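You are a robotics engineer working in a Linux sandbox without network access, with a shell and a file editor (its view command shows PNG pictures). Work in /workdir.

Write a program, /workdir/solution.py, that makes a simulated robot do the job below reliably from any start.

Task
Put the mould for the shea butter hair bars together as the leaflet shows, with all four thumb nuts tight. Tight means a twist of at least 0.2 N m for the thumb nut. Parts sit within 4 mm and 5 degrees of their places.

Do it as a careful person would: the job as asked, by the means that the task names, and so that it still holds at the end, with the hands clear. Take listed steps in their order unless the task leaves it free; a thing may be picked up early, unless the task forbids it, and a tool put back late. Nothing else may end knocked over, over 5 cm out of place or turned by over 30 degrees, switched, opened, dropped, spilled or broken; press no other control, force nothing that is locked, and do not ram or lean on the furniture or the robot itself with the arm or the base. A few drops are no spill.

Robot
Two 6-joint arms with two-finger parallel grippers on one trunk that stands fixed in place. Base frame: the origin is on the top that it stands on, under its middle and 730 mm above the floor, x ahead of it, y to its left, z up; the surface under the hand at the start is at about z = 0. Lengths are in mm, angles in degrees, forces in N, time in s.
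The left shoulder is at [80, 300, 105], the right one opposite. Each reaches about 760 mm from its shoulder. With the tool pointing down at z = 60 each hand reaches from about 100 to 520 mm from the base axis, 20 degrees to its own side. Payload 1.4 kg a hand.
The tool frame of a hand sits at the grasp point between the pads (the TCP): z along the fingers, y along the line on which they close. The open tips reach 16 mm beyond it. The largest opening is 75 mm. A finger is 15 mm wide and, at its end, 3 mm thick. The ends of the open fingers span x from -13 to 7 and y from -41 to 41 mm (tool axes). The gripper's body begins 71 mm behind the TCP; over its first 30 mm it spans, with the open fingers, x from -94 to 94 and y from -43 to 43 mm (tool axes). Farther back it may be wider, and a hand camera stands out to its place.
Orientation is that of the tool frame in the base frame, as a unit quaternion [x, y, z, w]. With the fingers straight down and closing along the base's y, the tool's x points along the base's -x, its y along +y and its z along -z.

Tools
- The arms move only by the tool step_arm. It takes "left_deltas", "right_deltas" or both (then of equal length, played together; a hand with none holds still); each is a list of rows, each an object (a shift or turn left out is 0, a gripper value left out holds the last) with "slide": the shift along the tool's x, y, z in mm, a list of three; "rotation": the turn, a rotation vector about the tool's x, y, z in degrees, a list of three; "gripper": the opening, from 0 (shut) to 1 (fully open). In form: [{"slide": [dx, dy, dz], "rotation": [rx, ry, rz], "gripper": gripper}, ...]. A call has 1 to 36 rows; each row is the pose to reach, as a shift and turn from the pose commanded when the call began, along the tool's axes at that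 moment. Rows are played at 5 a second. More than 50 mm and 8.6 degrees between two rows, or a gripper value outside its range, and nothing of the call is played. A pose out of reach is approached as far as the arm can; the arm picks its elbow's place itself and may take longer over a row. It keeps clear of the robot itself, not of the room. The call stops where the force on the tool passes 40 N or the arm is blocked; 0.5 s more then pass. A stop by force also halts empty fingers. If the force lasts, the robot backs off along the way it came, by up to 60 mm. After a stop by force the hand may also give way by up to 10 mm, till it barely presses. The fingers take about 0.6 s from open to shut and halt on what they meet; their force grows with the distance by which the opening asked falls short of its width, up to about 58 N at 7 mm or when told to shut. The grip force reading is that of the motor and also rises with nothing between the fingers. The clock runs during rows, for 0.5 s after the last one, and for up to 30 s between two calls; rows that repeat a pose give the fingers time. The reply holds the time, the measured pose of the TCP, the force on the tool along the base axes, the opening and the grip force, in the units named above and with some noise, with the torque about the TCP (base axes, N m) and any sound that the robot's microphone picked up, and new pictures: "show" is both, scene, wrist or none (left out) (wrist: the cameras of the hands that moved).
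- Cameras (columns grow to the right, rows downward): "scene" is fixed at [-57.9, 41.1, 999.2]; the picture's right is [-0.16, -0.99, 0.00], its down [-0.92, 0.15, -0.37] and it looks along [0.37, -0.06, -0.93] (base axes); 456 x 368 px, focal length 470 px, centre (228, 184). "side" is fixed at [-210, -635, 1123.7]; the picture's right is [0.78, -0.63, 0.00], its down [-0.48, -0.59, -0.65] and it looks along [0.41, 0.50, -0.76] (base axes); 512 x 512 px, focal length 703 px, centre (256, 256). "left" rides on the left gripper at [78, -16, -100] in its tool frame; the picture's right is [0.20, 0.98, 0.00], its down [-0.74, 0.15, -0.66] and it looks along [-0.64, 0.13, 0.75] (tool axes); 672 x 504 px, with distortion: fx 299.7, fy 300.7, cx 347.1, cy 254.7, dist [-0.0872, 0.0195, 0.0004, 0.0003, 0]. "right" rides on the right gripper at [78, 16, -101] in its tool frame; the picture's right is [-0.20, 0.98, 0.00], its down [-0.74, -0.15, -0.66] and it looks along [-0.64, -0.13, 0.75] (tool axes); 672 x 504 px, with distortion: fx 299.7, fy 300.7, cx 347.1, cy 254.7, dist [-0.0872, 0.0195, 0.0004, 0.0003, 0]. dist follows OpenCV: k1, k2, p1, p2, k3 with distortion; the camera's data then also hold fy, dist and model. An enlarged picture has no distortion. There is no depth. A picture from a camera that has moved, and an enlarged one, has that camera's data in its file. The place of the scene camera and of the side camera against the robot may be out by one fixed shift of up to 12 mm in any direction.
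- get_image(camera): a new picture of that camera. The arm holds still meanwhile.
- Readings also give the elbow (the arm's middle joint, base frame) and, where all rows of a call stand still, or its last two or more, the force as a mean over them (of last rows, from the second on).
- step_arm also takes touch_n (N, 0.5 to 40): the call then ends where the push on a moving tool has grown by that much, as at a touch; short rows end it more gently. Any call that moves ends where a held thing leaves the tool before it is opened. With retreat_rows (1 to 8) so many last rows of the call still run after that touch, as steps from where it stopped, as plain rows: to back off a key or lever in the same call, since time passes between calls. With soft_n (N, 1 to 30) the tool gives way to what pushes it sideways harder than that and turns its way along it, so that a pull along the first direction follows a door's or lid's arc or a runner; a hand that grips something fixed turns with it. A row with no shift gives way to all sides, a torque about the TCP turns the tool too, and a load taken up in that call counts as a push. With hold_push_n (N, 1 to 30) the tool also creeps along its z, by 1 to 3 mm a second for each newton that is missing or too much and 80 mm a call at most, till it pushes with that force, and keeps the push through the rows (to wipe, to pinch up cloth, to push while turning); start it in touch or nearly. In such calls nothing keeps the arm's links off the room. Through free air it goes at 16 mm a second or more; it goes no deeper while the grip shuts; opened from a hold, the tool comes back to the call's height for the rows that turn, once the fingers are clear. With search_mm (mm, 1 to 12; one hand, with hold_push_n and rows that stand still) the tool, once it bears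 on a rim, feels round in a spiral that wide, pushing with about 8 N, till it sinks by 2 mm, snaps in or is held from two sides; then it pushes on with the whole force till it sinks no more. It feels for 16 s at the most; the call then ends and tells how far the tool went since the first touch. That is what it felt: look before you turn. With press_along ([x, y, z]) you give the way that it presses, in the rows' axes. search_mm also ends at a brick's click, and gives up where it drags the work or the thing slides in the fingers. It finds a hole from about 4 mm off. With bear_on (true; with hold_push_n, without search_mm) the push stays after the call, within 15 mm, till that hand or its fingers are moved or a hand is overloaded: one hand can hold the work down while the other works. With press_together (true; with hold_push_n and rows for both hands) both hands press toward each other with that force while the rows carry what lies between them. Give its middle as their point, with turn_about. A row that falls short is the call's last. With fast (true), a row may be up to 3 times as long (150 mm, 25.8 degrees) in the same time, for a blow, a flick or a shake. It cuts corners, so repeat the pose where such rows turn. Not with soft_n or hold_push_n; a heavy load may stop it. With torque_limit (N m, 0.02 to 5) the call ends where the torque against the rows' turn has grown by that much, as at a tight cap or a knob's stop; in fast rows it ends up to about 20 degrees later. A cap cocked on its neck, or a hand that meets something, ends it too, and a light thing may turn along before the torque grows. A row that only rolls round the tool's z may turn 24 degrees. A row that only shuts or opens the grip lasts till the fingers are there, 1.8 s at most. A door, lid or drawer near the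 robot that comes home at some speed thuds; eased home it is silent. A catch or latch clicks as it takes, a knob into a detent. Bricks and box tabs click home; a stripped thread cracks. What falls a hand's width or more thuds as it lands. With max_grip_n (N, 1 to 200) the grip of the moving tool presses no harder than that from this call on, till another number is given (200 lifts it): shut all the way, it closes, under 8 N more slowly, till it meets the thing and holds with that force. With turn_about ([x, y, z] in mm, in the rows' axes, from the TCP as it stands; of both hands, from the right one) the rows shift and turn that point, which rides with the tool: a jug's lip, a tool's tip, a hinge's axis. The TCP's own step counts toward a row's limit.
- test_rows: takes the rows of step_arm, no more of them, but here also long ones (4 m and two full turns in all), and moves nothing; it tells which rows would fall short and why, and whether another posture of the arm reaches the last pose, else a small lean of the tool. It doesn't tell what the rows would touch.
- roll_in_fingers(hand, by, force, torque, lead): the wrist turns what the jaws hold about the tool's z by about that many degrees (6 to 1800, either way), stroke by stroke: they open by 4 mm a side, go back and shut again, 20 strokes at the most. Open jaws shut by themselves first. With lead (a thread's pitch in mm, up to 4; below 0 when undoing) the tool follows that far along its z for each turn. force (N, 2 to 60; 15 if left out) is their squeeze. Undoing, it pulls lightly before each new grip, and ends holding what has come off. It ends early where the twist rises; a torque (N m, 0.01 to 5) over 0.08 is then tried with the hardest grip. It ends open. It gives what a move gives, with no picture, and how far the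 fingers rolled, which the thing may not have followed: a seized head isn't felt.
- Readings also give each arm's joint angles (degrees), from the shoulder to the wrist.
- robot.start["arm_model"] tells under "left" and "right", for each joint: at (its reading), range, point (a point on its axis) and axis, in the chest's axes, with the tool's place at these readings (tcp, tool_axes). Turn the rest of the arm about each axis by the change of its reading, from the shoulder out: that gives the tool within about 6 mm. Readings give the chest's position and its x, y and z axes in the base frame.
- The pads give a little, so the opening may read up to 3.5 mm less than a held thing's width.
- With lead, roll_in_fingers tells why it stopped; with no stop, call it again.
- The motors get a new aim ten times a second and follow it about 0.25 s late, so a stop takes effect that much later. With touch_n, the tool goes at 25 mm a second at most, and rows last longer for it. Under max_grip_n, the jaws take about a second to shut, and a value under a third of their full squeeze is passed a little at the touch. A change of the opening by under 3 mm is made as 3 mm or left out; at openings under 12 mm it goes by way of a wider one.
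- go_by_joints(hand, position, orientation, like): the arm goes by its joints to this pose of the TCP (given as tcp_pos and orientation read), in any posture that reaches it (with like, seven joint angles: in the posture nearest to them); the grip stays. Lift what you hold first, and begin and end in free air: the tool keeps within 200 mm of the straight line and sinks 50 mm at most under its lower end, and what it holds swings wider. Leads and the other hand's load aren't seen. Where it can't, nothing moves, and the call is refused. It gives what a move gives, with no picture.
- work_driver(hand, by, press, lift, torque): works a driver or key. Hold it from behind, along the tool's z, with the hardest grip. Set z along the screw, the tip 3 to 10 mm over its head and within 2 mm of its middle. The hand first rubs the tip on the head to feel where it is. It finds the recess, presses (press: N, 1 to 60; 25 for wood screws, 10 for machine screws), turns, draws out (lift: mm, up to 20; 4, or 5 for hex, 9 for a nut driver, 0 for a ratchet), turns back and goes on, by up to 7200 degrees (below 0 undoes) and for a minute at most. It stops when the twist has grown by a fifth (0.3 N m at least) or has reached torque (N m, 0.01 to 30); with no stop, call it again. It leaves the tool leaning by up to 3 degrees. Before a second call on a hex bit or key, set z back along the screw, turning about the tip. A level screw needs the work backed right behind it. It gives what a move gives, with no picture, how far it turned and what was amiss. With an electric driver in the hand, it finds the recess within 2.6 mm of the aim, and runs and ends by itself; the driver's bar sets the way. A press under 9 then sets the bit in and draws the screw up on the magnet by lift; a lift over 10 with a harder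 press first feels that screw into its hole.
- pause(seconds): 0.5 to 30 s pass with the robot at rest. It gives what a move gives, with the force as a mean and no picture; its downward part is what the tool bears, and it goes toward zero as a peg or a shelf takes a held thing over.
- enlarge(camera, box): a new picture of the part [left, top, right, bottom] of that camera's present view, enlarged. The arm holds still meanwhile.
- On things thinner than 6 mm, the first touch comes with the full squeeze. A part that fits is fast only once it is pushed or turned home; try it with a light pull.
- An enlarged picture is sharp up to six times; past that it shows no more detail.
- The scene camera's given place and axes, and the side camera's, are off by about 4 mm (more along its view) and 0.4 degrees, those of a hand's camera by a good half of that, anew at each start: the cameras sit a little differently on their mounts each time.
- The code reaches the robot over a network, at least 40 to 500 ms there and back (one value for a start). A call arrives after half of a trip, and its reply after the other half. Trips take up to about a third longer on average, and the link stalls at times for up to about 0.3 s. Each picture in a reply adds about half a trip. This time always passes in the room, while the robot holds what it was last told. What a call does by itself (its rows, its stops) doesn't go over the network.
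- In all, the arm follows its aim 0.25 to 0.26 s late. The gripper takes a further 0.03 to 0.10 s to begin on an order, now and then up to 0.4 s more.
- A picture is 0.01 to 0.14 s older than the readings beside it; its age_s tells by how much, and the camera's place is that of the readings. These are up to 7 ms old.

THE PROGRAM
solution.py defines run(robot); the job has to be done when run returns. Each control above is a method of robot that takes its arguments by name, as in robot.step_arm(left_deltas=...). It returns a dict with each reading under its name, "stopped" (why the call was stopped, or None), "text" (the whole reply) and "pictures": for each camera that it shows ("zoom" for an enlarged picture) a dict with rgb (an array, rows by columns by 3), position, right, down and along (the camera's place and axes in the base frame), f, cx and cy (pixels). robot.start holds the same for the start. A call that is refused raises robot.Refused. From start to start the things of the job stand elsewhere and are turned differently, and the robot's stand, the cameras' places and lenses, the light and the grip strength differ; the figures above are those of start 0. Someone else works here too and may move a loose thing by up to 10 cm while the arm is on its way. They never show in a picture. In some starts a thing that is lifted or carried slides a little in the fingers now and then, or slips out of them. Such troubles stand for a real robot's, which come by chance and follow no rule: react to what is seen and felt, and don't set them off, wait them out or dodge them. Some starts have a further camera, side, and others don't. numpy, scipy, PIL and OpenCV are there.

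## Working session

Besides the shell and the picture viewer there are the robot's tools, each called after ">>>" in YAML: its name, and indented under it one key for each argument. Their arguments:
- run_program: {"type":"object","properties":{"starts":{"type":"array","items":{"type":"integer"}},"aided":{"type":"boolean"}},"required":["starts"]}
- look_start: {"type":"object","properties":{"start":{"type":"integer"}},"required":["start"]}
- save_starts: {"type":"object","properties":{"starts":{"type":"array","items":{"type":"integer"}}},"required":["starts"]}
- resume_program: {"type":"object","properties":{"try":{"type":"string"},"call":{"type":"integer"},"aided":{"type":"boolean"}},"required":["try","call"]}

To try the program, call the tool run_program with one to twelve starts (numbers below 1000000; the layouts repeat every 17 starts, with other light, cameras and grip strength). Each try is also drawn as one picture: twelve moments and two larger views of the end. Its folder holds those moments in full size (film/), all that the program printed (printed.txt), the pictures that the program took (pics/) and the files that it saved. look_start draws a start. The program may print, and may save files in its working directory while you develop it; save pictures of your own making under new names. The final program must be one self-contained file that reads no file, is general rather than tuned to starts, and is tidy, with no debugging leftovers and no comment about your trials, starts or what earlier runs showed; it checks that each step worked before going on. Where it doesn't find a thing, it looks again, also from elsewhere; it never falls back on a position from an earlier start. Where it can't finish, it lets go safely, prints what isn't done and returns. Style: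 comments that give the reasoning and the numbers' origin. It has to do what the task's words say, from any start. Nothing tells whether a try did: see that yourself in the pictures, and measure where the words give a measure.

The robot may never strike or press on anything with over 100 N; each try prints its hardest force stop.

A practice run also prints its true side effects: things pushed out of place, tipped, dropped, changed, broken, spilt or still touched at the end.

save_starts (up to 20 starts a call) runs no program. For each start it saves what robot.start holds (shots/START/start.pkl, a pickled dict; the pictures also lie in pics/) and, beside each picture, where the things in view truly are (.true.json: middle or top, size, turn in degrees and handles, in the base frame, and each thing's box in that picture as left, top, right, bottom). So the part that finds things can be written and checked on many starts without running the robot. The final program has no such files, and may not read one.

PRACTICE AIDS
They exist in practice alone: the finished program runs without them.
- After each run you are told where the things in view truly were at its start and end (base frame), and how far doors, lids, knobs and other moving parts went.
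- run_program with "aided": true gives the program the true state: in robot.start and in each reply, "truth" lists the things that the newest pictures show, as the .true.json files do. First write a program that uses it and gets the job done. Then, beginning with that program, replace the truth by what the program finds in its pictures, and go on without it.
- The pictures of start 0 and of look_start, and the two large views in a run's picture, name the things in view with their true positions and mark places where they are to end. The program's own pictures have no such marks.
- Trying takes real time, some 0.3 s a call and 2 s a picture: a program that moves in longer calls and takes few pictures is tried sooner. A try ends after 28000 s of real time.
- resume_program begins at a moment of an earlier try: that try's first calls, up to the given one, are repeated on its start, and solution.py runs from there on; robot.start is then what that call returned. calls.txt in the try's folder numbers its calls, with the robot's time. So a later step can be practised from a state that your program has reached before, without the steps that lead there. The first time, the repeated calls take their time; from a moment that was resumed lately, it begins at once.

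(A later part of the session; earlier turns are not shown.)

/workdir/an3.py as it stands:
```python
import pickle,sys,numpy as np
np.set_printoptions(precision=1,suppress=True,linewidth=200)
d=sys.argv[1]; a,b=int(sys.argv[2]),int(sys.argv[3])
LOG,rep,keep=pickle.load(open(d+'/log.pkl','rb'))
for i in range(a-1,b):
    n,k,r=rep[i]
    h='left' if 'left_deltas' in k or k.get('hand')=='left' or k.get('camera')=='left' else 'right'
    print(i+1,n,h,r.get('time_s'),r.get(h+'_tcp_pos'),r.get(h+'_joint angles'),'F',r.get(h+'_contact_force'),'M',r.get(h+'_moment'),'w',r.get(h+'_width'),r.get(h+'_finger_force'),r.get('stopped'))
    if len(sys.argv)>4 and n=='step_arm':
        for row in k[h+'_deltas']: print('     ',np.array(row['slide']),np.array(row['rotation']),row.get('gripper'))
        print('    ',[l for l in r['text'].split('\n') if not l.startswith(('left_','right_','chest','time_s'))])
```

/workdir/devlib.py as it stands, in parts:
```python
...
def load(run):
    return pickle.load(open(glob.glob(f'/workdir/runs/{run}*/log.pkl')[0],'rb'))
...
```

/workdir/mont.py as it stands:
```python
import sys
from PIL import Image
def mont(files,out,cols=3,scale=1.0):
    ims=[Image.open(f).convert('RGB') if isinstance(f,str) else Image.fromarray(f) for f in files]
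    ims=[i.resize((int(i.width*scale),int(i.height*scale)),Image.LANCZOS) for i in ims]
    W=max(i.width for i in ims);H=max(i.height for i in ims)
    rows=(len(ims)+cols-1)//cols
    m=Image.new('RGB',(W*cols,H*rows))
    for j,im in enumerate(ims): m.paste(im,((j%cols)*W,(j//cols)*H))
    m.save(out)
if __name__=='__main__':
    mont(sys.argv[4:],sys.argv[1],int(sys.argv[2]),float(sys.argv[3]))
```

View /workdir/v/m.png

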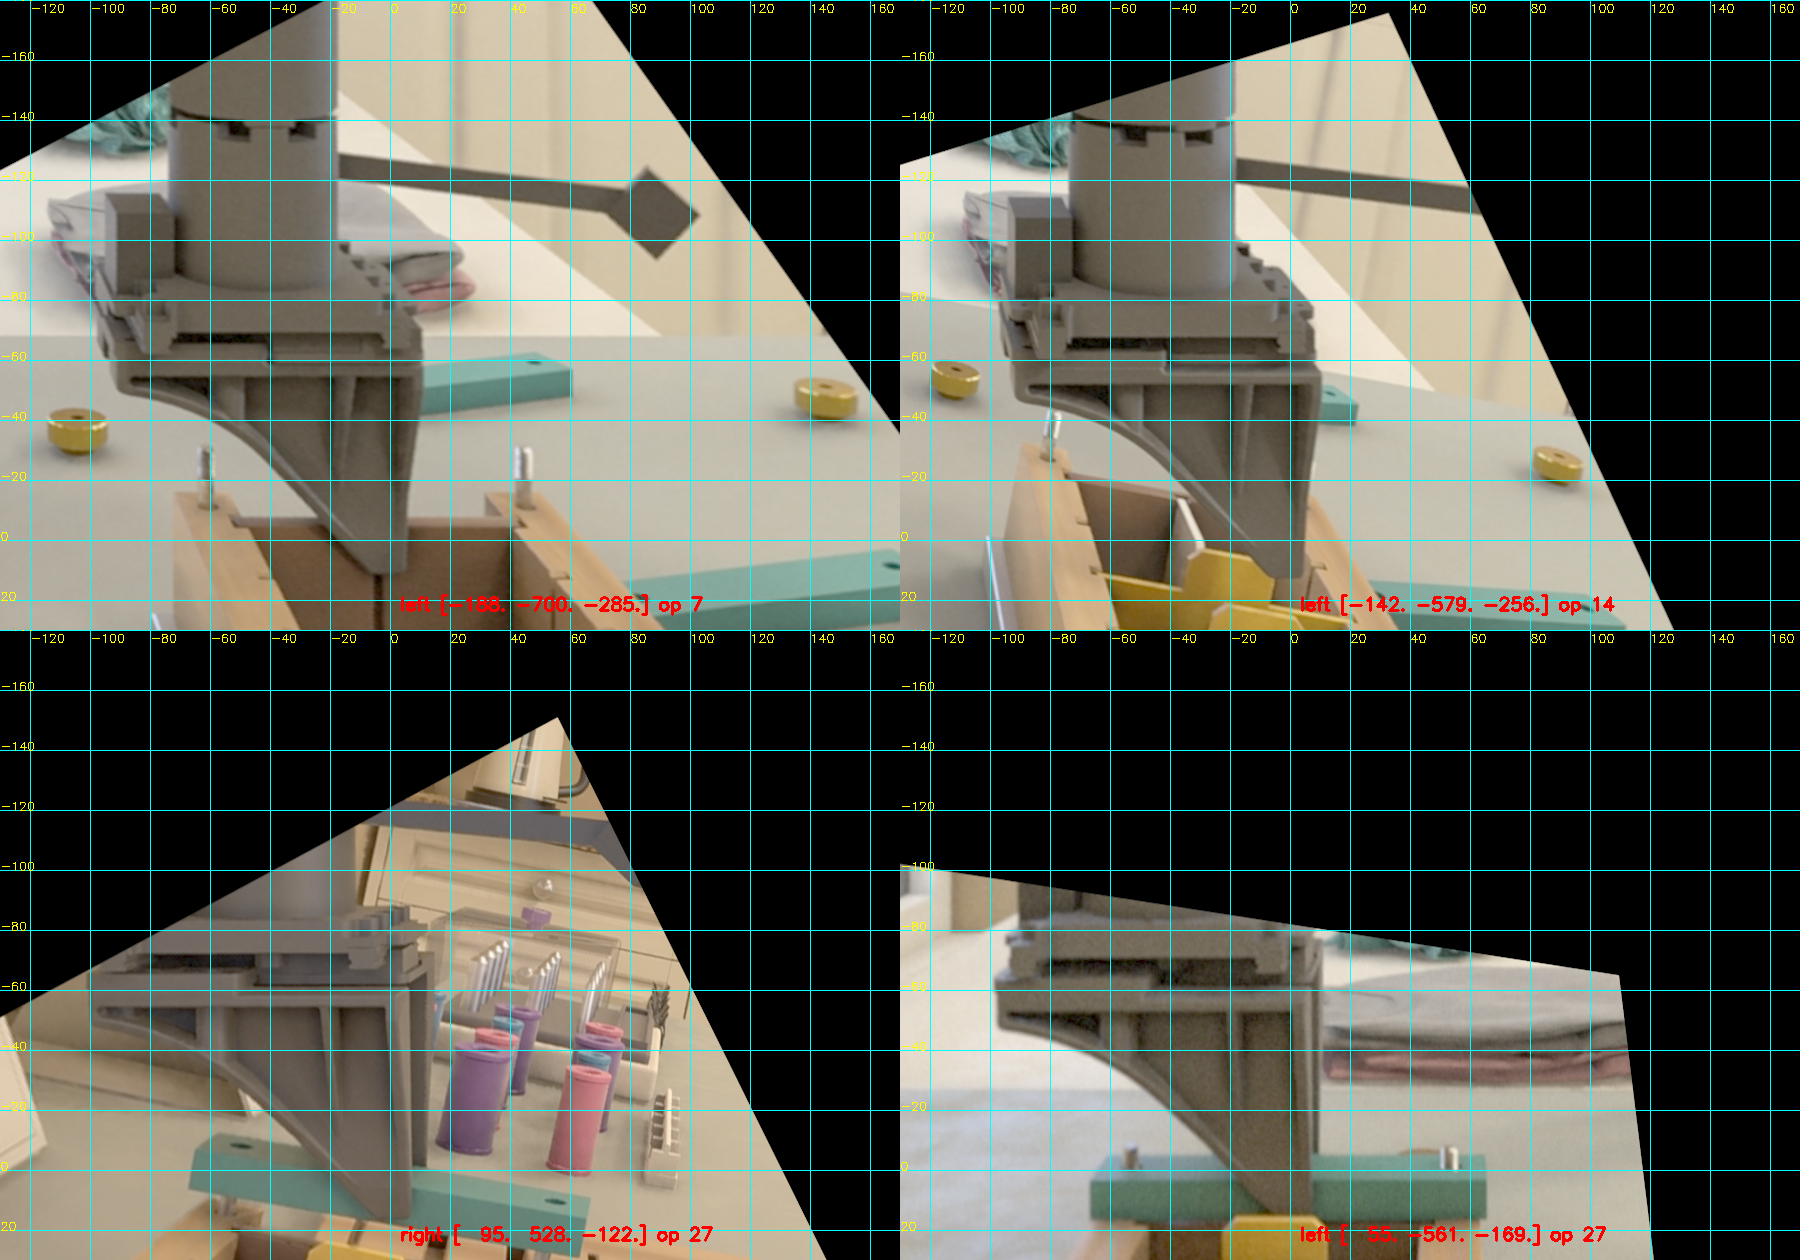

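```bash
cd /workdir; grep -n "TROUBLE\|HOPELESS\|DROPPED\| plan " runs/016_start116/log.txt | cut -c1-200; n=$(grep -n "DROPPED" runs/016_start116/log.txt | head -1 | cut -d: -f1); sed -n $((n-16)),$((n+30))p runs/016_start116/log.txt | cut -c1-260
```

```text
5:  10   24.6 plan wall left cost 0.4 spot 0 margin 6 grasp [ 2. -0. 41.] [-0.  0. -1.]
40:  43  102.3 plan wall left cost 1.1 spot 0 margin 6 grasp [-2.  0. 41.] [ 0.  0. -1.]
108:  97  194.5 plan end right cost 1.0 spot 0 margin 6 grasp [ 2. -0. 45.] [-0.  0. -1.]
143: 130  255.4 plan end right cost 9.4 spot 0 margin 6 grasp [12.4  0.  46.3] [ 0.3 -0.  -0.9]
173: 156  305.8 TROUBLE the end cannot be held straight over its place
181: 161  315.0 TROUBLE the end cannot be held straight over its place
191: 170  336.5 plan end left cost 3.1 spot 0 margin 6 grasp [-7.4  0.  46.5] [ 0.3  0.  -0.9]
233: 207  407.2 plan long right cost 2.7 spot 0 margin 6 grasp [24.7 -0.  45. ] [-0.2  0.  -1. ]
266: 239  466.9 plan cross right cost 3.1 spot 0 margin 6 grasp [ 4.7 -0.  64. ] [-0.2  0.  -1. ]
297: 269  522.9 plan cross right cost 4.0 spot 0 margin 6 grasp [ 7.4 -0.  64.5] [-0.3  0.  -0.9]
338: 306  588.9 plan cross right cost 4.5 spot 0 margin 6 grasp [-3.6  0.  64.3] [ 0.3 -0.  -0.9]
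371: 339  657.5 plan bar left cost 3.1 spot 0 margin 6 grasp [ 0.8  0.  19.9] [-0.2  0.  -1. ]
377: 344  668.0 TROUBLE the bar is not where it was
380: 352  689.5 plan bar left cost 3.2 spot 0 margin 6 grasp [-4.7  0.  20. ] [ 0.2  0.  -1. ]
413: 384  756.8 plan bar left cost 4.2 spot 0 margin 6 grasp [ 3.6  0.  20.3] [-0.3  0.  -0.9]
484: 452  823.3 plan nut left cost 10.3 spot 1 margin 6 grasp [ 0.6 -0.5 19.9] [-0.1  0.1 -1. ]
492: 463  866.6 TROUBLE the left arm stopped: stopped in row 10 (left hand): the held thing left the tool; the commanded pose is now the measured one
496: 465  867.6 DROPPED nut at [-34.6 174.5 127.1]
498: 473  893.1 plan nut left cost 3.5 spot 0 margin 6 grasp [-0.3  2.  19. ] [ 0. -0. -1.]
574: 570 1150.2 plan nut left cost 4.1 spot 0 margin 6 grasp [-1.5 -1.3 19. ] [ 0.  0. -1.]
657: 673 1400.6 plan nut right cost 4.2 spot 0 margin 6 grasp [-0.3 -2.  19. ] [ 0.  0. -1.]
782: 817 1684.4 plan nut left cost 15.0 spot 1 margin 6 grasp [ 3.1 -5.4 20.2] [-0.3  0.4 -0.9]
789: 825 1712.9 TROUBLE the left arm stopped: it fell short
873: 909 1717.1 TROUBLE no hand can bring the nut to its place
957: 991 1717.1 TROUBLE no hand can bring the nut to its place
1041:1073 1717.1 TROUBLE no hand can bring the nut to its place
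1125:1155 1717.1 TROUBLE no hand can bring the nut to its place
1209:1237 1717.1 TROUBLE no hand can bring the nut to its place
1293:1319 1717.1 TROUBLE no hand can bring the nut to its place
1377:1401 1717.1 TROUBLE no hand can bring the nut to its place
1461:1483 1717.1 TROUBLE no hand can bring the nut to its place
1545:1565 1717.1 TROUBLE no hand can bring the nut to its place
1629:1647 1717.1 TROUBLE no hand can bring the nut to its place
1713:1729 1717.1 TROUBLE no hand can bring the nut to its place
1715:1729 1717.1 HOPELESS too many troubles with the thumb nut
 449  823.3 test_rows -> left hand would fall short: row 5, 6, 7, 8, 9, 10, 11, 12, 13, 14, 15, 16, 17, 18, 19, 20, 21 (row 5: the arm would meet the robot's body; short by 32.0 mm and 5.0 degrees; another posture of the arm reaches the last pose)
 450  823.3 test_rows -> left hand would fall short: row 4, 5, 6, 7, 8, 9, 10, 11, 12, 13, 14, 15, 16, 17, 18, 19, 20, 21 (row 4: the arm would meet the robot's body; short by 48.0 mm and 5.0 degrees; another posture of the arm reaches the last pose)
 451  823.3 test_rows -> left hand would fall short: row 5, 6, 7, 8, 9, 10, 11, 12, 13, 14, 15, 16, 17, 18, 19, 20, 21 (row 5: the arm would meet the robot's body; short by 60.0 mm and 8.0 degrees; another posture of the arm reaches the last pose)
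 452  823.3 test_rows -> every row is in reach
 452  823.3 plan nut left cost 10.3 spot 1 margin 6 grasp [ 0.6 -0.5 19.9] [-0.1  0.1 -1. ]
 453  823.3   view right bl38/100/100 ba57/89/75 cr8/83/100 cr12/94/92 cr7/100/94 en3/100/33 wa21/93/96 wa10/100/94 ba20/77/98 ba67/96/97 nu12/85/33 nu16/79/13 nu18/96/94
 456  849.5   view left nu50/97/100 nu36/100/99
 458  854.3   view left nu80/94/100
 458  854.3 near [0.7 0.6 0.7] [-0.4 -0.2 -0.1]
 460  857.9   view left nu82/98/100
 460  857.9 at grasp [-1.   0.2 -0.2] [0.  0.3 0.3]
 463  866.6 step_arm -> left joints allow a turn about the tool's z of: [200.0, -50.0] | stopped in row 10 (left hand): the held thing left the tool; the commanded pose is now the measured one
 463  866.6 TROUBLE the left arm stopped: stopped in row 10 (left hand): the held thing left the tool; the commanded pose is now the measured one
 463  866.6 CHECKPOINT nut ['364384', '221700'] 1372
 465  867.6 in hand 0.0 mm 0.0 deg, match 0.00
 465  867.6   view left ba9/90/100 nu47/0/0
 465  867.6 DROPPED nut at [-34.6 174.5 127.1]
 473  893.1   view find le158/69/84 bl100/97/100 ba49/100/34 cr32/99/100 cr11/100/100 cr11/100/100 en1/0/0 en13/20/0 lo36/99/99 wa19/100/96 wa46/90/94 ba52/93/100 ba34/100/100 nu32/92/99 nu35/100/100 nu34/98/99 nu34/100/100
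 473  893.1 plan nut left cost 3.5 spot 0 margin 6 grasp [-0.3  2.  19. ] [ 0. -0. -1.]
 476  907.8   view right bl39/100/100 ba59/93/75 cr17/100/97 cr17/88/99 cr17/100/100 en5/100/32 wa26/94/96 wa10/100/94 ba33/94/96 ba65/99/98 nu12/85/29 nu16/81/13 nu18/100/91
 479  921.8   view left ba104/79/78 cr33/100/98 cr29/94/100 cr29/97/95 en11/34/63 lo22/46/87 wa47/100/91 wa54/99/99 ba74/98/100 ba22/100/100 nu53/93/100
 481  926.3   view left ba73/97/97 cr11/100/100 wa36/99/97 ba42/98/97 nu81/98/100
 481  926.3 near [-0.7 -0.4 -1.3] [ 0.1 -0.4  0.2]
 483  929.8   view left ba51/100/95 wa26/100/99 ba14/99/100 nu85/100/100
 483  929.8 at grasp [-0.9  0.5  0. ] [ 0.1  0.3 -0.1]
 488  945.8 in hand 1.8 mm 2.5 deg, match 1.00
 489  945.8   view watch ba124/92/68 cr38/99/100 cr49/99/99 cr42/98/99 en13/54/40 lo3/80/100 wa70/97/99 wa30/97/96 ba68/96/100 ba138/100/100 nu29/95/100
 489  945.8   view own ba14/95/47 cr73/98/100 en28/78/52 lo29/98/91 wa22/90/100 wa36/97/85 ba97/97/100 nu51/99/100
 489  945.8 line up [ 1.1 -0.3 -0. ] [-2.6 -8.6 -0.1] height 31.5 worst 1.17 leeway 4.7
 491  949.9 in hand 1.0 mm 1.3 deg, match 1.00
 492  949.9   view watch ba124/90/59 cr38/95/100 cr49/99/100 cr42/98/100 en13/54/40 lo2/66/100 wa71/97/99 wa30/97/96 ba69/96/100 ba138/100/100 nu28/87/62
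 492  949.9   view own ba7/80/43 cr79/99/100 en32/80/61 lo31/99/97 wa38/94/100 wa40/97/100 ba99/100/100 nu51/100/100
 492  949.9 line up [ 0.3 -0.6 -0. ] [-0.3  0.  -0.3] height 7.4 worst 0.67 leeway 4.9
 494  954.9 in hand 2.5 mm 3.3 deg, match 1.00
 495  954.9   view watch ba124/85/67 cr38/95/100 cr49/99/100 cr42/98/100 en13/38/39 lo1/100/100 wa71/94/99 wa30/97/97 ba66/95/99 ba138/100/100 nu29/96/74
 495  954.9   view own ba7/90/23 cr84/98/100 en35/76/64 lo32/99/90 wa22/100/100 wa43/97/100 ba97/99/100 nu50/100/100
 495  954.9 dipped -0.9 [-1.   0.1  6.6]
 498  967.1 in hand 1.3 mm 2.0 deg, match 1.00
 499  967.1   view watch ba117/92/69 cr38/99/100 cr49/99/99 cr42/98/100 en13/69/40 lo1/100/100 wa71/97/100 wa30/97/95 ba65/100/99 ba138/100/100
 499  967.1   view own ba59/82/100 cr77/98/88 cr41/99/100 cr57/75/94 en14/89/77 lo34/49/89 wa76/89/92 wa45/99/90 ba104/99/100 ba38/100/99 nu48/100/100
 499  967.1 turned [ 0.6 -1.5  6.4] lag [ 0.1  0.4  0.9 -0.8 -0.  -1.2]
 501  971.5 in hand 0.1 mm 0.2 deg, match 1.00
 502  971.5   view watch ba117/96/69 cr38/98/100 cr49/99/99 cr42/94/100 en13/38/39 lo2/100/100 wa68/98/100 wa30/100/95 ba66/96/99 ba138/100/100
 502  971.5   view own ba59/95/100 cr77/98/86 cr41/99/100 cr57/76/91 en14/83/79 lo34/54/90 wa77/91/91 wa44/99/100 ba104/99/100 ba38/100/99 nu48/100/100
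 502  971.5 pulled [ 0.6 -1.5  6.5]
 506  980.7   view watch ba124/90/69 cr38/99/100 cr49/99/99 cr42/98/100 en13/53/40 lo3/100/100 wa66/98/99 wa30/100/95 ba69/99/99 ba138/100/100 nu52/100/69
 506  980.7   view own ba7/90/37 cr78/99/100 en35/81/58 lo35/99/96 wa23/90/100 wa44/97/100 ba91/100/100 nu86/98/100
```

```bash
cd /workdir; sed -n 778,793p runs/016_start116/log.txt | cut -c1-300; python3 an3.py runs/016_start116 818 827 | cut -c1-220; python3 mont.py v/m.png 2 1.0 runs/016_start116/o0473.jpg runs/016_start116/o0010.jpg runs/016_start116/o0465.jpg runs/016_start116/o0823.jpg; sed -n 150,182p runs/016_start116/log.txt | grep -v "  view" | cut -c1-200
```

```text
 814 1684.4 test_rows -> left hand would fall short: row 6, 7, 8, 9, 10, 11, 12, 13, 14, 15, 16, 17, 18, 19, 20, 21 (row 6: the arm would meet the robot's body; short by 23.0 mm and 2.0 degrees; another posture of the arm reaches the last pose)
 815 1684.4 test_rows -> left hand would fall short: row 6, 7, 8, 9, 10, 11, 12, 13, 14, 15, 16, 17, 18, 19, 20, 21 (row 6: the arm would meet the robot's body; short by 127.0 mm and 13.0 degrees; another posture of the arm reaches the last pose)
 816 1684.4 test_rows -> left hand would fall short: row 6, 7, 8, 9, 10, 11, 12, 13, 14, 15, 16, 17, 18, 19, 20, 21 (row 6: the arm would meet the robot's body; short by 112.0 mm and 10.0 degrees; no clear posture reaches the last pose from here; it does with the tool turned by [15.0, 1.0, -1.0] deg
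 817 1684.4 test_rows -> every row is in reach
 817 1684.4 plan nut left cost 15.0 spot 1 margin 6 grasp [ 3.1 -5.4 20.2] [-0.3  0.4 -0.9]
 818 1684.4   view right bl39/100/100 ba43/95/75 cr17/88/93 cr17/84/100 cr17/92/99 en6/100/34 wa26/89/91 wa8/100/93 ba26/96/93 ba58/96/95 nu36/96/95 nu18/93/56 nu37/95/67
 820 1702.0   view left nu43/100/100
 822 1707.8   view left nu57/100/100
 822 1707.8 near [ 15.6  -0.8 -18.9] [ 0.1  2.5 -0.9]
 824 1710.9   view left nu59/100/100
 824 1710.9 near [ 15.5  -1.7 -18.6] [-0.4  3.2 -2.2]
 825 1712.9 TROUBLE the left arm stopped: it fell short
 825 1712.9 CHECKPOINT nut ['364384', '231364'] 2958
 828 1717.1 test_rows -> left hand would fall short: row 3, 4, 5, 6, 7, 8, 9, 10, 11, 12, 13, 14, 15, 16, 17, 18, 19, 20, 21 (row 3: the arm would meet the robot's body; short by 7.0 mm and 3.0 degrees; another posture of the arm reaches the last pose)
 829 1717.1 test_rows -> left hand would fall short: row 4, 5, 6, 7, 8, 9, 10, 11, 12, 13, 14, 15, 16, 17, 18, 19, 20, 21 (row 4: the arm would meet the robot's body; short by 26.0 mm and 9.0 degrees; another posture of the arm reaches the last pose)
 830 1717.1 test_rows -> left hand would fall short: row 4, 5, 6, 7, 8, 9, 10, 11, 12, 13, 14, 15, 16, 17, 18, 19, 20, 21 (row 4: the arm would meet the robot's body; short by 16.0 mm and 6.0 degrees; another posture of the arm reaches the last pose)
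818 get_image right None None None F None M None w None None None
819 step_arm left 1702.0 [-42.3, 196.2, 151.5] [86.5, -21.8, 0.0, 127.4, 84.6, 54.5, 19.3] F [2.9, 0.0, -0.1] M [-0.05, 0.11, -0.08] w 44.2 0.1 None
820 get_image left None None None F None M None w None None None
821 step_arm left 1707.8 [-31.7, 215.5, 62.1] [95.6, -5.5, 0.0, 137.6, 72.2, 69.1, 35.3] F [0.5, -5.3, 17.5] M [-0.05, -0.78, -0.34] w 43.9 0.1 None
822 get_image left None None None F None M None w None None None
823 step_arm left 1710.9 [-32.7, 215.9, 61.2] [95.8, -4.7, 0.0, 137.6, 72.3, 69.1, 36.5] F [2.4, -9.4, 18.3] M [-0.09, -0.87, -0.36] w 43.9 0.1 None
824 get_image left None None None F None M None w None None None
825 step_arm left 1712.9 [-32.9, 216.3, 63.3] [95.8, -4.4, 0.0, 137.2, 73.0, 68.9, 36.2] F [3.4, -2.5, 10.7] M [-0.12, -0.48, -0.18] w 44.1 0.1 None
826 go_by_joints left 1713.9 [-33.5, 215.9, 64.2] [95.7, -4.5, 0.0, 137.1, 73.1, 68.7, 36.3] F [0.1, -2.0, 2.6] M [-0.11, -0.26, -0.18] w 44.1 0.0 None
827 step_arm left 1717.1 [-53.0, 197.6, 142.4] [92.9, -15.5, 0.0, 126.7, 84.2, 56.9, 27.3] F [-0.5, 0.3, -0.9] M [0.02, 0.01, 0.01] w 44.2 0.0 None
 143  285.4 in hand 0.7 mm 0.7 deg, match 1.00
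 144  285.4 line up [-13.2 -27.3   3.1] [-5.3  6.1  0.5] height 161.2 worst 30.74 leeway 5.0
 146  291.8 in hand 0.3 mm 1.5 deg, match 0.88
 147  291.8 line up [-2.  -2.1 -0. ] [-0.1 -0.  -0.4] height 8.5 worst 3.20 leeway 5.5
 148  296.6 nudge [0.55, -0.38, 0.44] left [-0.07, 0.04, -0.11, -0.3, -0.01, -0.23] trail [[1.08, 0.55, -0.07, 0.03], [0.98, 0.22, 0.13, -0.06], [0.88, 0.01, 0.06, -0.02]]
 149  296.6 in hand 0.1 mm 0.8 deg, match 0.94
 150  296.6 line up [ 0.8  1.2 -0. ] [ 0.3 -0.6  0.2] height 7.2 worst 1.58 leeway 5.7
 151  301.2 nudge [-0.29, 0.12, -0.2] left [0.06, -0.03, 0.54, 0.08, -0.06, -0.19] trail [[1.08, 0.49, -0.16, -0.0], [0.98, 0.22, 0.13, -0.06], [0.86, 0.01, -0.01, -0.01]]
 152  301.2 in hand 0.4 mm 1.2 deg, match 0.94
 153  301.2 line up [-1.  -1.3 -0. ] [-0.2  0.   0.2] height 9.6 worst 1.81 leeway 5.0
 154  305.8 nudge [0.35, -0.15, -0.19] left [0.09, -0.04, -0.81, 0.14, 0.14, 0.14] trail [[1.08, 0.5, -0.13, 0.0], [0.98, 0.22, 0.11, -0.05], [0.85, 0.01, -0.07, -0.01]]
 155  305.8 in hand 2.8 mm 3.9 deg, match 0.92
 156  305.8 line up [-1.1  1.1 -0. ] [-0.   3.5 -0.1] height 2.1 worst 1.60 leeway -10.5
 156  305.8 TROUBLE the end cannot be held straight over its place
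 156  305.8 CHECKPOINT end ['297760', '227896'] 486
 157  305.8 in hand 0.2 mm 0.4 deg, match 0.93
 160  315.0 in hand 0.6 mm 0.0 deg, match 0.95
 161  315.0 line up [-15.6 -27.2   2.3] [-7.   6.5  0.7] height 149.7 worst 31.95 leeway -9.4
 161  315.0 TROUBLE the end cannot be held straight over its place
 161  315.0 CHECKPOINT end ['297760', '227896'] 503Traceback (most recent call last):
  File "/workdir/mont.py", line 12, in <module>
    mont(sys.argv[4:],sys.argv[1],int(sys.argv[2]),float(sys.argv[3]))
    ~~~~^^^^^^^^^^^^^^^^^^^^^^^^^^^^^^^^^^^^^^^^^^^^^^^^^^^^^^^^^^^^^^
  File "/workdir/mont.py", line 4, in mont
    ims=[Image.open(f).convert('RGB') if isinstance(f,str) else Image.fromarray(f) for f in files]
         ~~~~~~~~~~^^^
    fp = builtins.open(filename, "rb")
FileNotFoundError: [Errno 2] No such file or directory: 'runs/016_start116/o0823.jpg'
```

View /workdir/v/m.png

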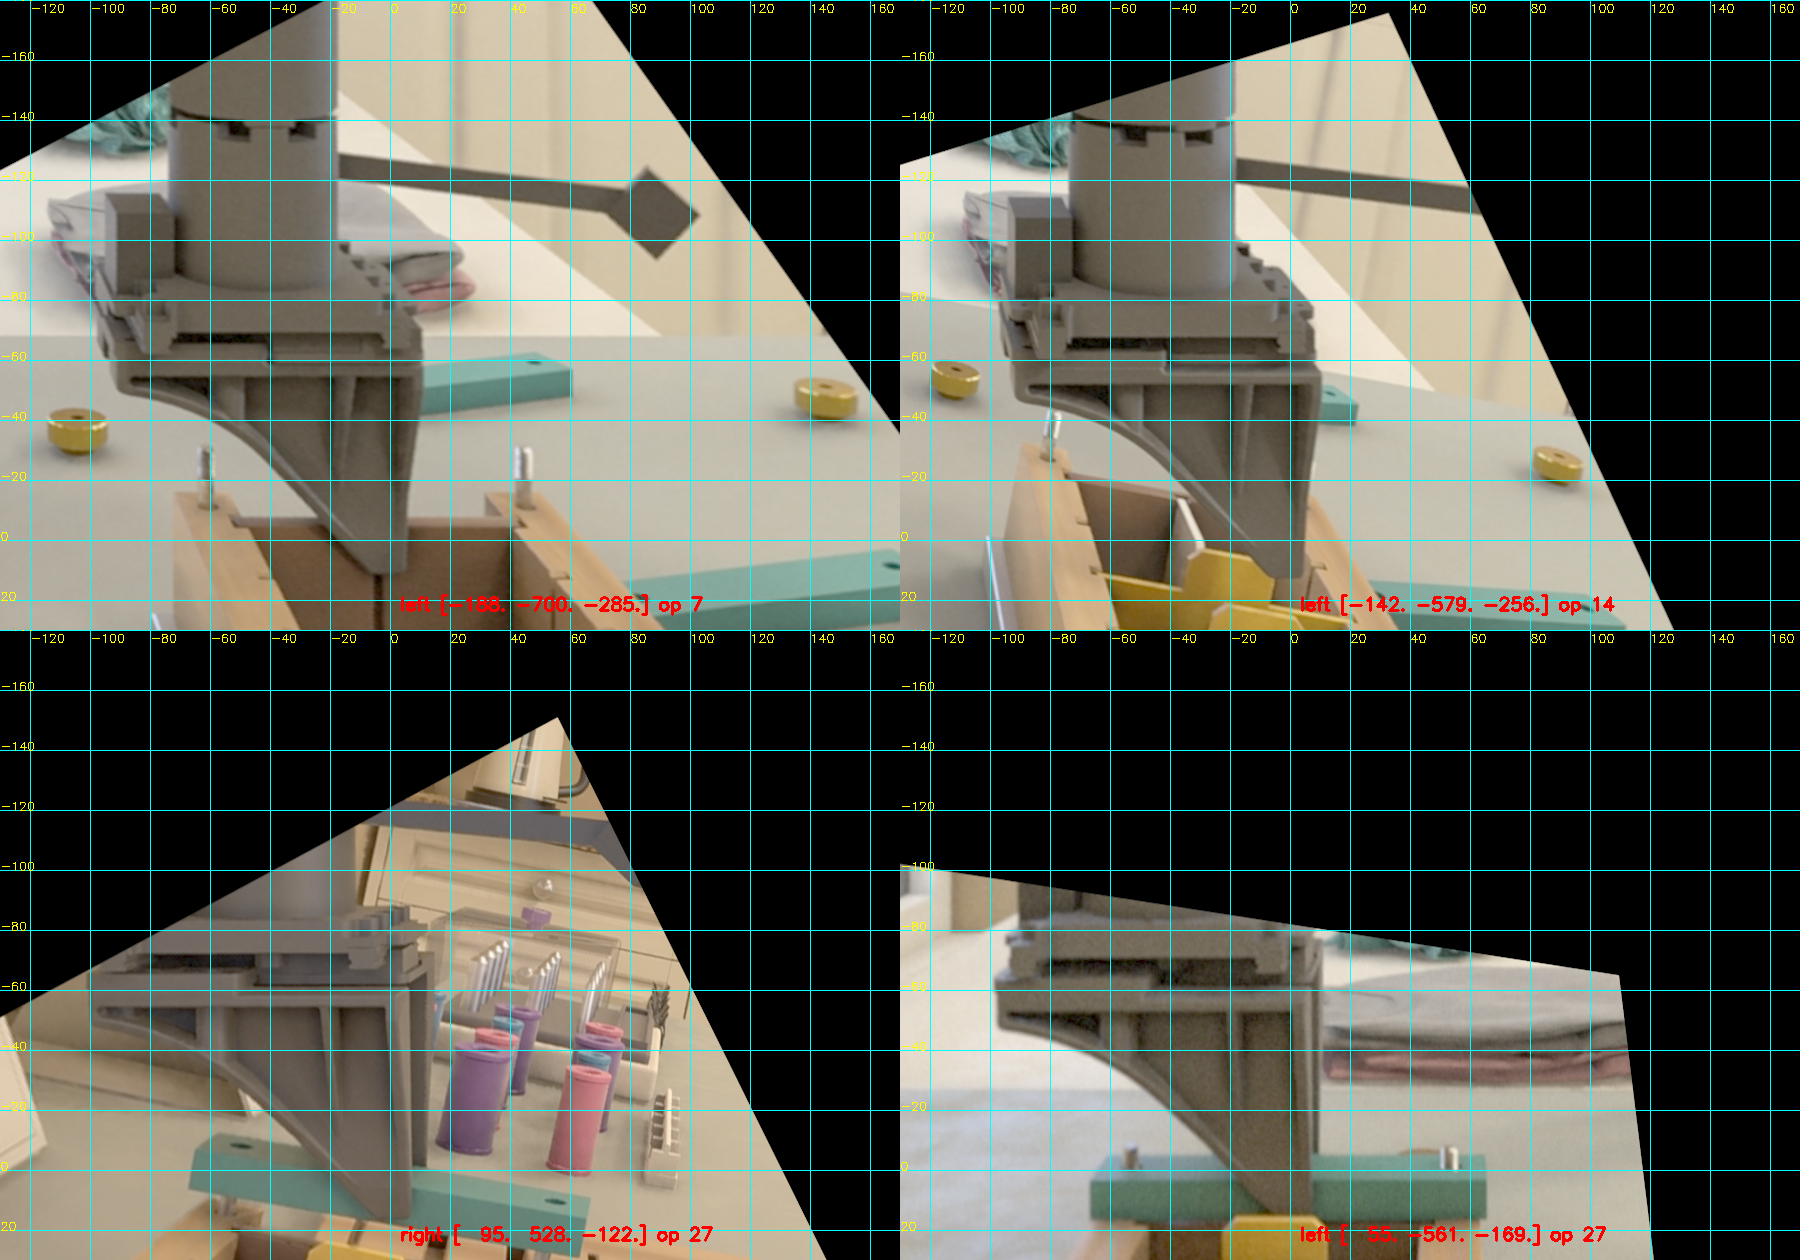

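```bash
cd /workdir; python3 mont.py v/m.png 2 1.0 runs/016_start116/o0010.jpg runs/016_start116/o0473.jpg runs/016_start116/o0465.jpg runs/016_start116/o0822.jpg; python3 - <<'E'
import pickle
s=pickle.load(open('/workdir/runs/016_start116/start.pkl','rb'))
import numpy as np
np.set_printoptions(precision=1,suppress=True,linewidth=200)
for k,v in s['arm_model']['left'].items(): print(k,np.array(v).tolist())
print(s['chest position'])
E
```

```text
at [0.6, 24.86, 0.0, 76.48, 78.64, 89.03, 0.98]
range [[-148.0, 173.0], [-88.0, 118.0], [0.0, 0.0], [2.0, 175.0], [-88.0, 88.0], [2.0, 178.0], [-118.0, 118.0]]
point [[60.0, 300.0, -40.9], [80.0, 299.8, 0.0], [80.0, 299.8, 0.0], [191.0, 298.6, 239.6], [443.0, 296.0, 250.2], [482.5, 295.6, 176.2], [443.0, 295.4, 140.9]]
axis [[0.0, 0.0, -1.0], [0.0104, 0.9999, 0.0], [0.0, 0.0, 0.0], [0.0104, 0.9999, 0.0], [0.0104, 0.9999, 0.0], [0.9999, -0.0104, 0.0004], [-0.0002, 0.0169, 0.9999]]
slides [False, False, False, False, False, False, False]
tcp [399.0, 292.9, 9.9]
tool_axes [[-1.0, -0.0068, -0.0001], [-0.0068, 0.9998, -0.0169], [0.0002, -0.0169, -0.9999]]
[-0.0, 0.1, 105.0]
```

View /workdir/v/m.png

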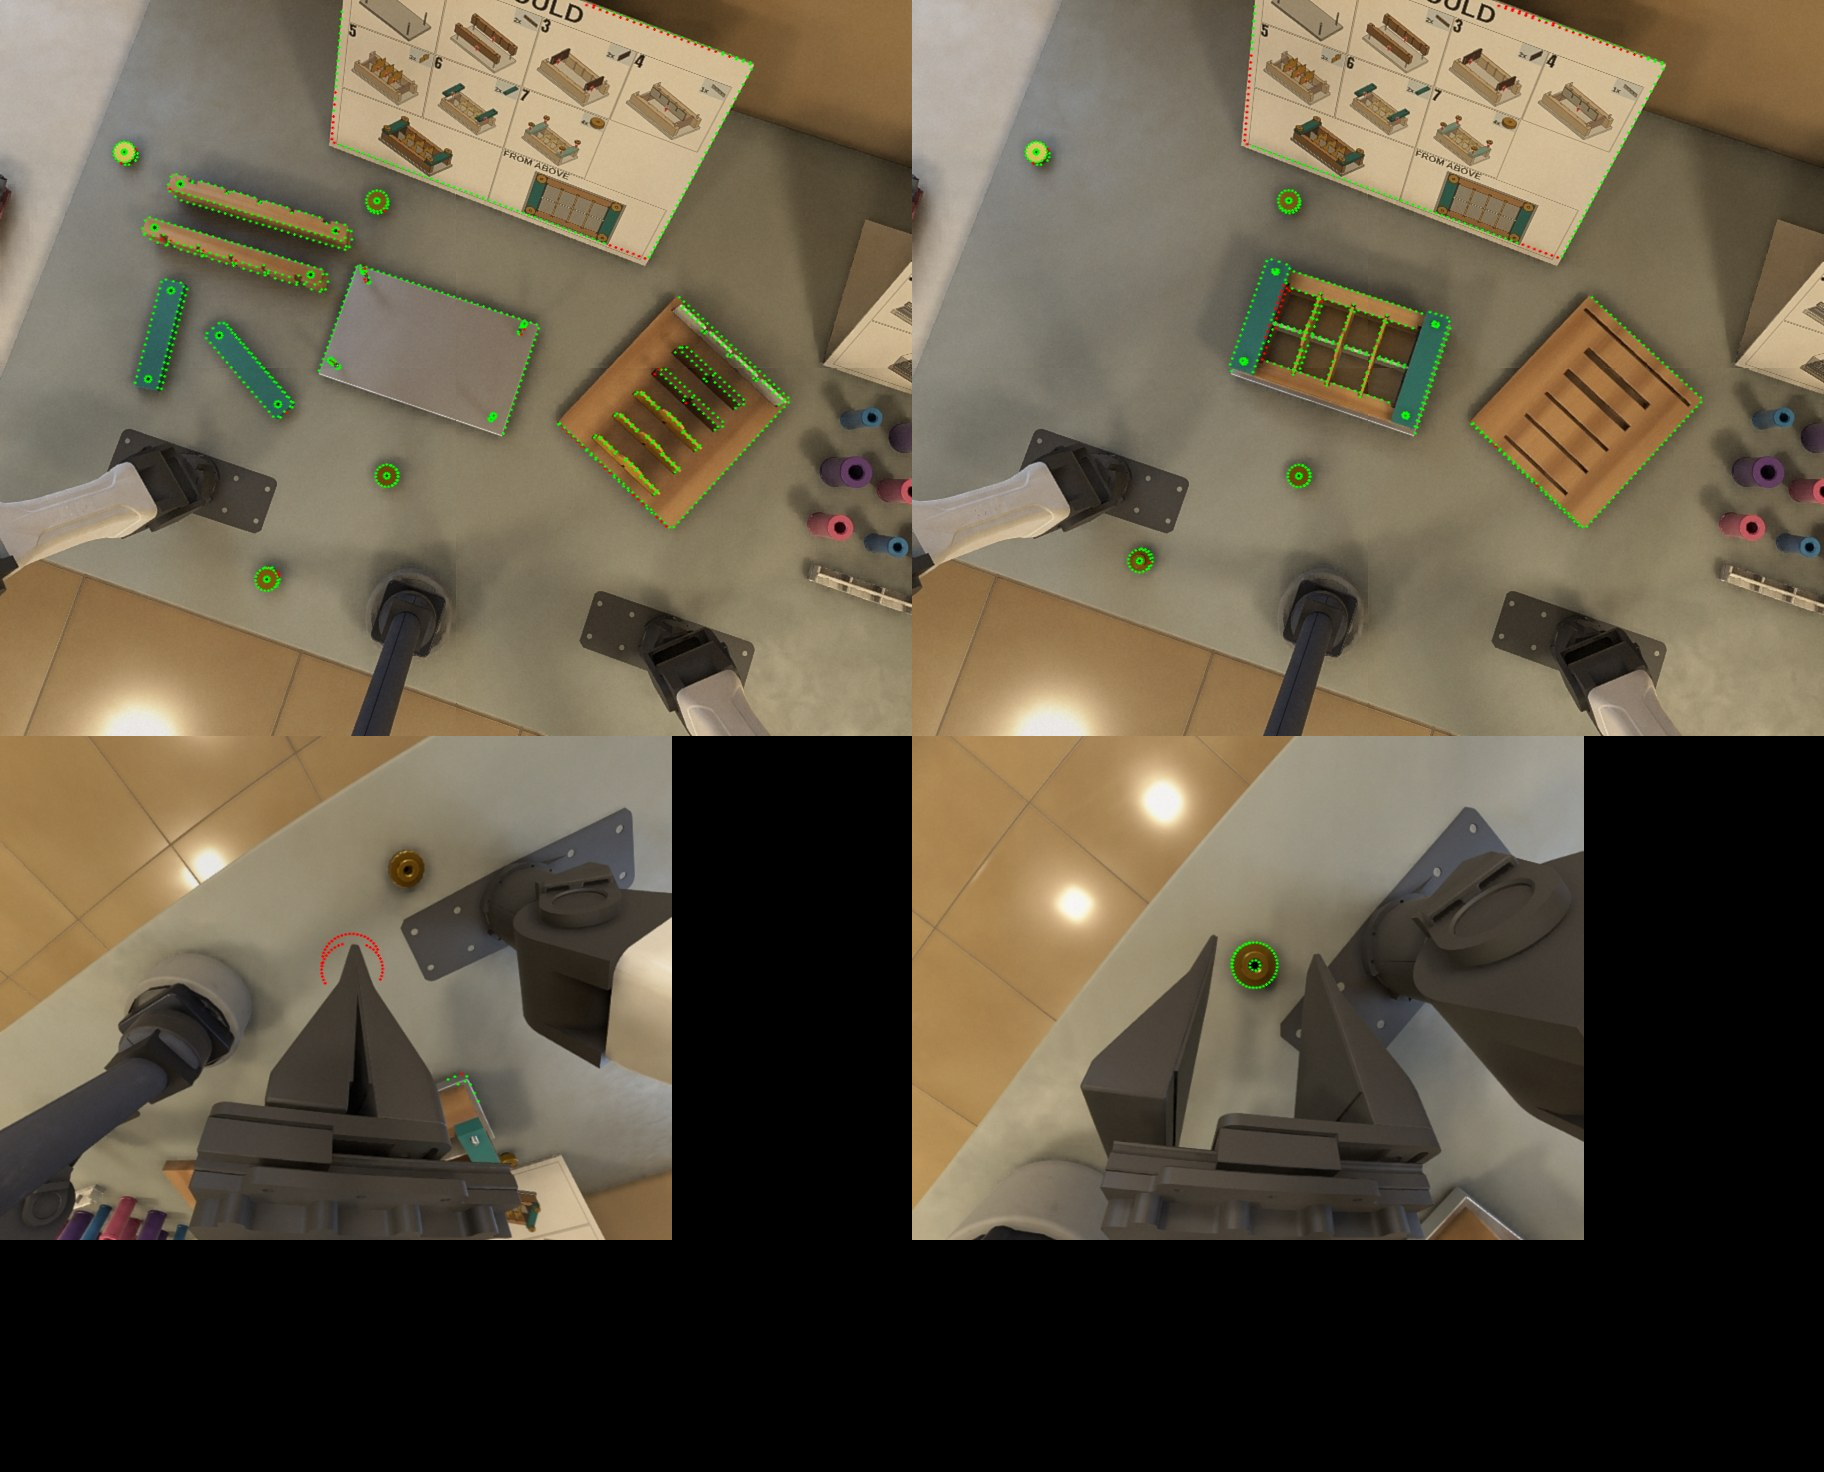

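```bash
cd /workdir; mkdir -p old/src_016; cp src/* old/src_016/; grep -B12 "TROUBLE" runs/016_start105/log.txt | grep -v "  view" | cut -c1-200; cat edit.py; cat t19.py; for d in runs/01[2-6]_start*; do [ -f $d/log.txt ] && echo $d $(grep -c "at grasp" $d/log.txt) $(grep -c " plan " $d/log.txt) $(grep -c DROPPED $d/log.txt) $(grep -c "not where" $d/log.txt); done
```

```text
 451  807.1 CHECKPOINT nut ['307084', '198976'] 1461
 451  807.1 plan nut right cost 5.1 spot 0 margin 6 grasp [-2.  0. 19.] [ 0.  0. -1.]
 457  824.8 near [-0.2 -0.3 -1.4] [ 0.2  0.2 -0.1]
 459  828.0 at grasp [1.1 0.7 0.8] [ 0.2 -0.3  0.3]
 464  838.3 in hand 1.5 mm 3.0 deg, match 0.96
 465  838.3 line up [ 0.4  0.8 -0. ] [-2.3  3.7  0.2] height 27.1 worst 0.92 leeway -2.4
 465  838.3 TROUBLE the nut cannot be held straight over its place
def sub(f,a,b):
    f='/workdir/src/'+f if '/' not in f else f
    s=open(f).read(); assert s.count(a)==1,(f,a,s.count(a)); open(f,'w').write(s.replace(a,b))
import sys
src=open('t17.py').read().replace("out.append('!!!%s: %s'%(kind,e));","out.append('!!!%s: %s'%(kind,e)); DBGWAY(e);")
def DBGWAY(e):
    import traceback
    tb=e.__traceback__
    print([f.name for f in traceback.extract_tb(tb)])
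    while tb.tb_next: tb=tb.tb_next
    v=tb.tb_frame.f_locals
    if 'ends' in v:
        R=v['self']; print('ends',v['ends'],'clear',np.array(R.clearance(v['ends'],v['opening'])),'wanted',v['wanted'],R.arm.tool_at(v['ends'])[:,:3,3], 'other',[a.tool.pose()[:3,3] for a in R.arm.world.arms if a is not R.arm])
        for vias in v['ways'][:5]:
            path=np.array([v['ends'][0],*vias,v['ends'][1]]); s=np.vstack([np.linspace(a,b,2+int(np.abs(b-a).max()/2)) for a,b in zip(path,path[1:])]); c=np.array(R.clearance(s,v['opening'])); print(c.min(1),c.argmin(1),len(s))
exec(src)
runs/012_start0 4 4 0 3
runs/012_start1 7 4 0 3
runs/012_start6 2 1 0 0
runs/013_start1 1 1 0 0
runs/013_start5 1 1 0 0
runs/014_start0 13 12 0 0
runs/014_start1 0 1 0 2
runs/014_start3 13 13 0 0
runs/014_start5 1 1 0 0
runs/014_start6 4 4 0 1
runs/015_start0 9 9 0 0
runs/015_start1 9 10 0 0
runs/015_start10 2 2 0 0
runs/015_start11 150 141 0 0
runs/015_start12 2 3 0 0
runs/015_start13 1 1 0 0
runs/015_start14 7 7 0 0
runs/015_start15 4 4 0 0
runs/015_start16 5 5 0 0
runs/015_start5 10 9 0 0
runs/015_start6 8 8 0 0
runs/015_start9 7 6 0 0
runs/016_start102 17 15 0 0
runs/016_start104 17 25 0 8
runs/016_start105 18 16 0 0
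runs/016_start106 15 12 0 0
runs/016_start109 17 14 0 0
runs/016_start111 7 7 0 1
runs/016_start115 6 7 0 0
runs/016_start116 17 17 1 1
runs/016_start118 2 3 1 0
```

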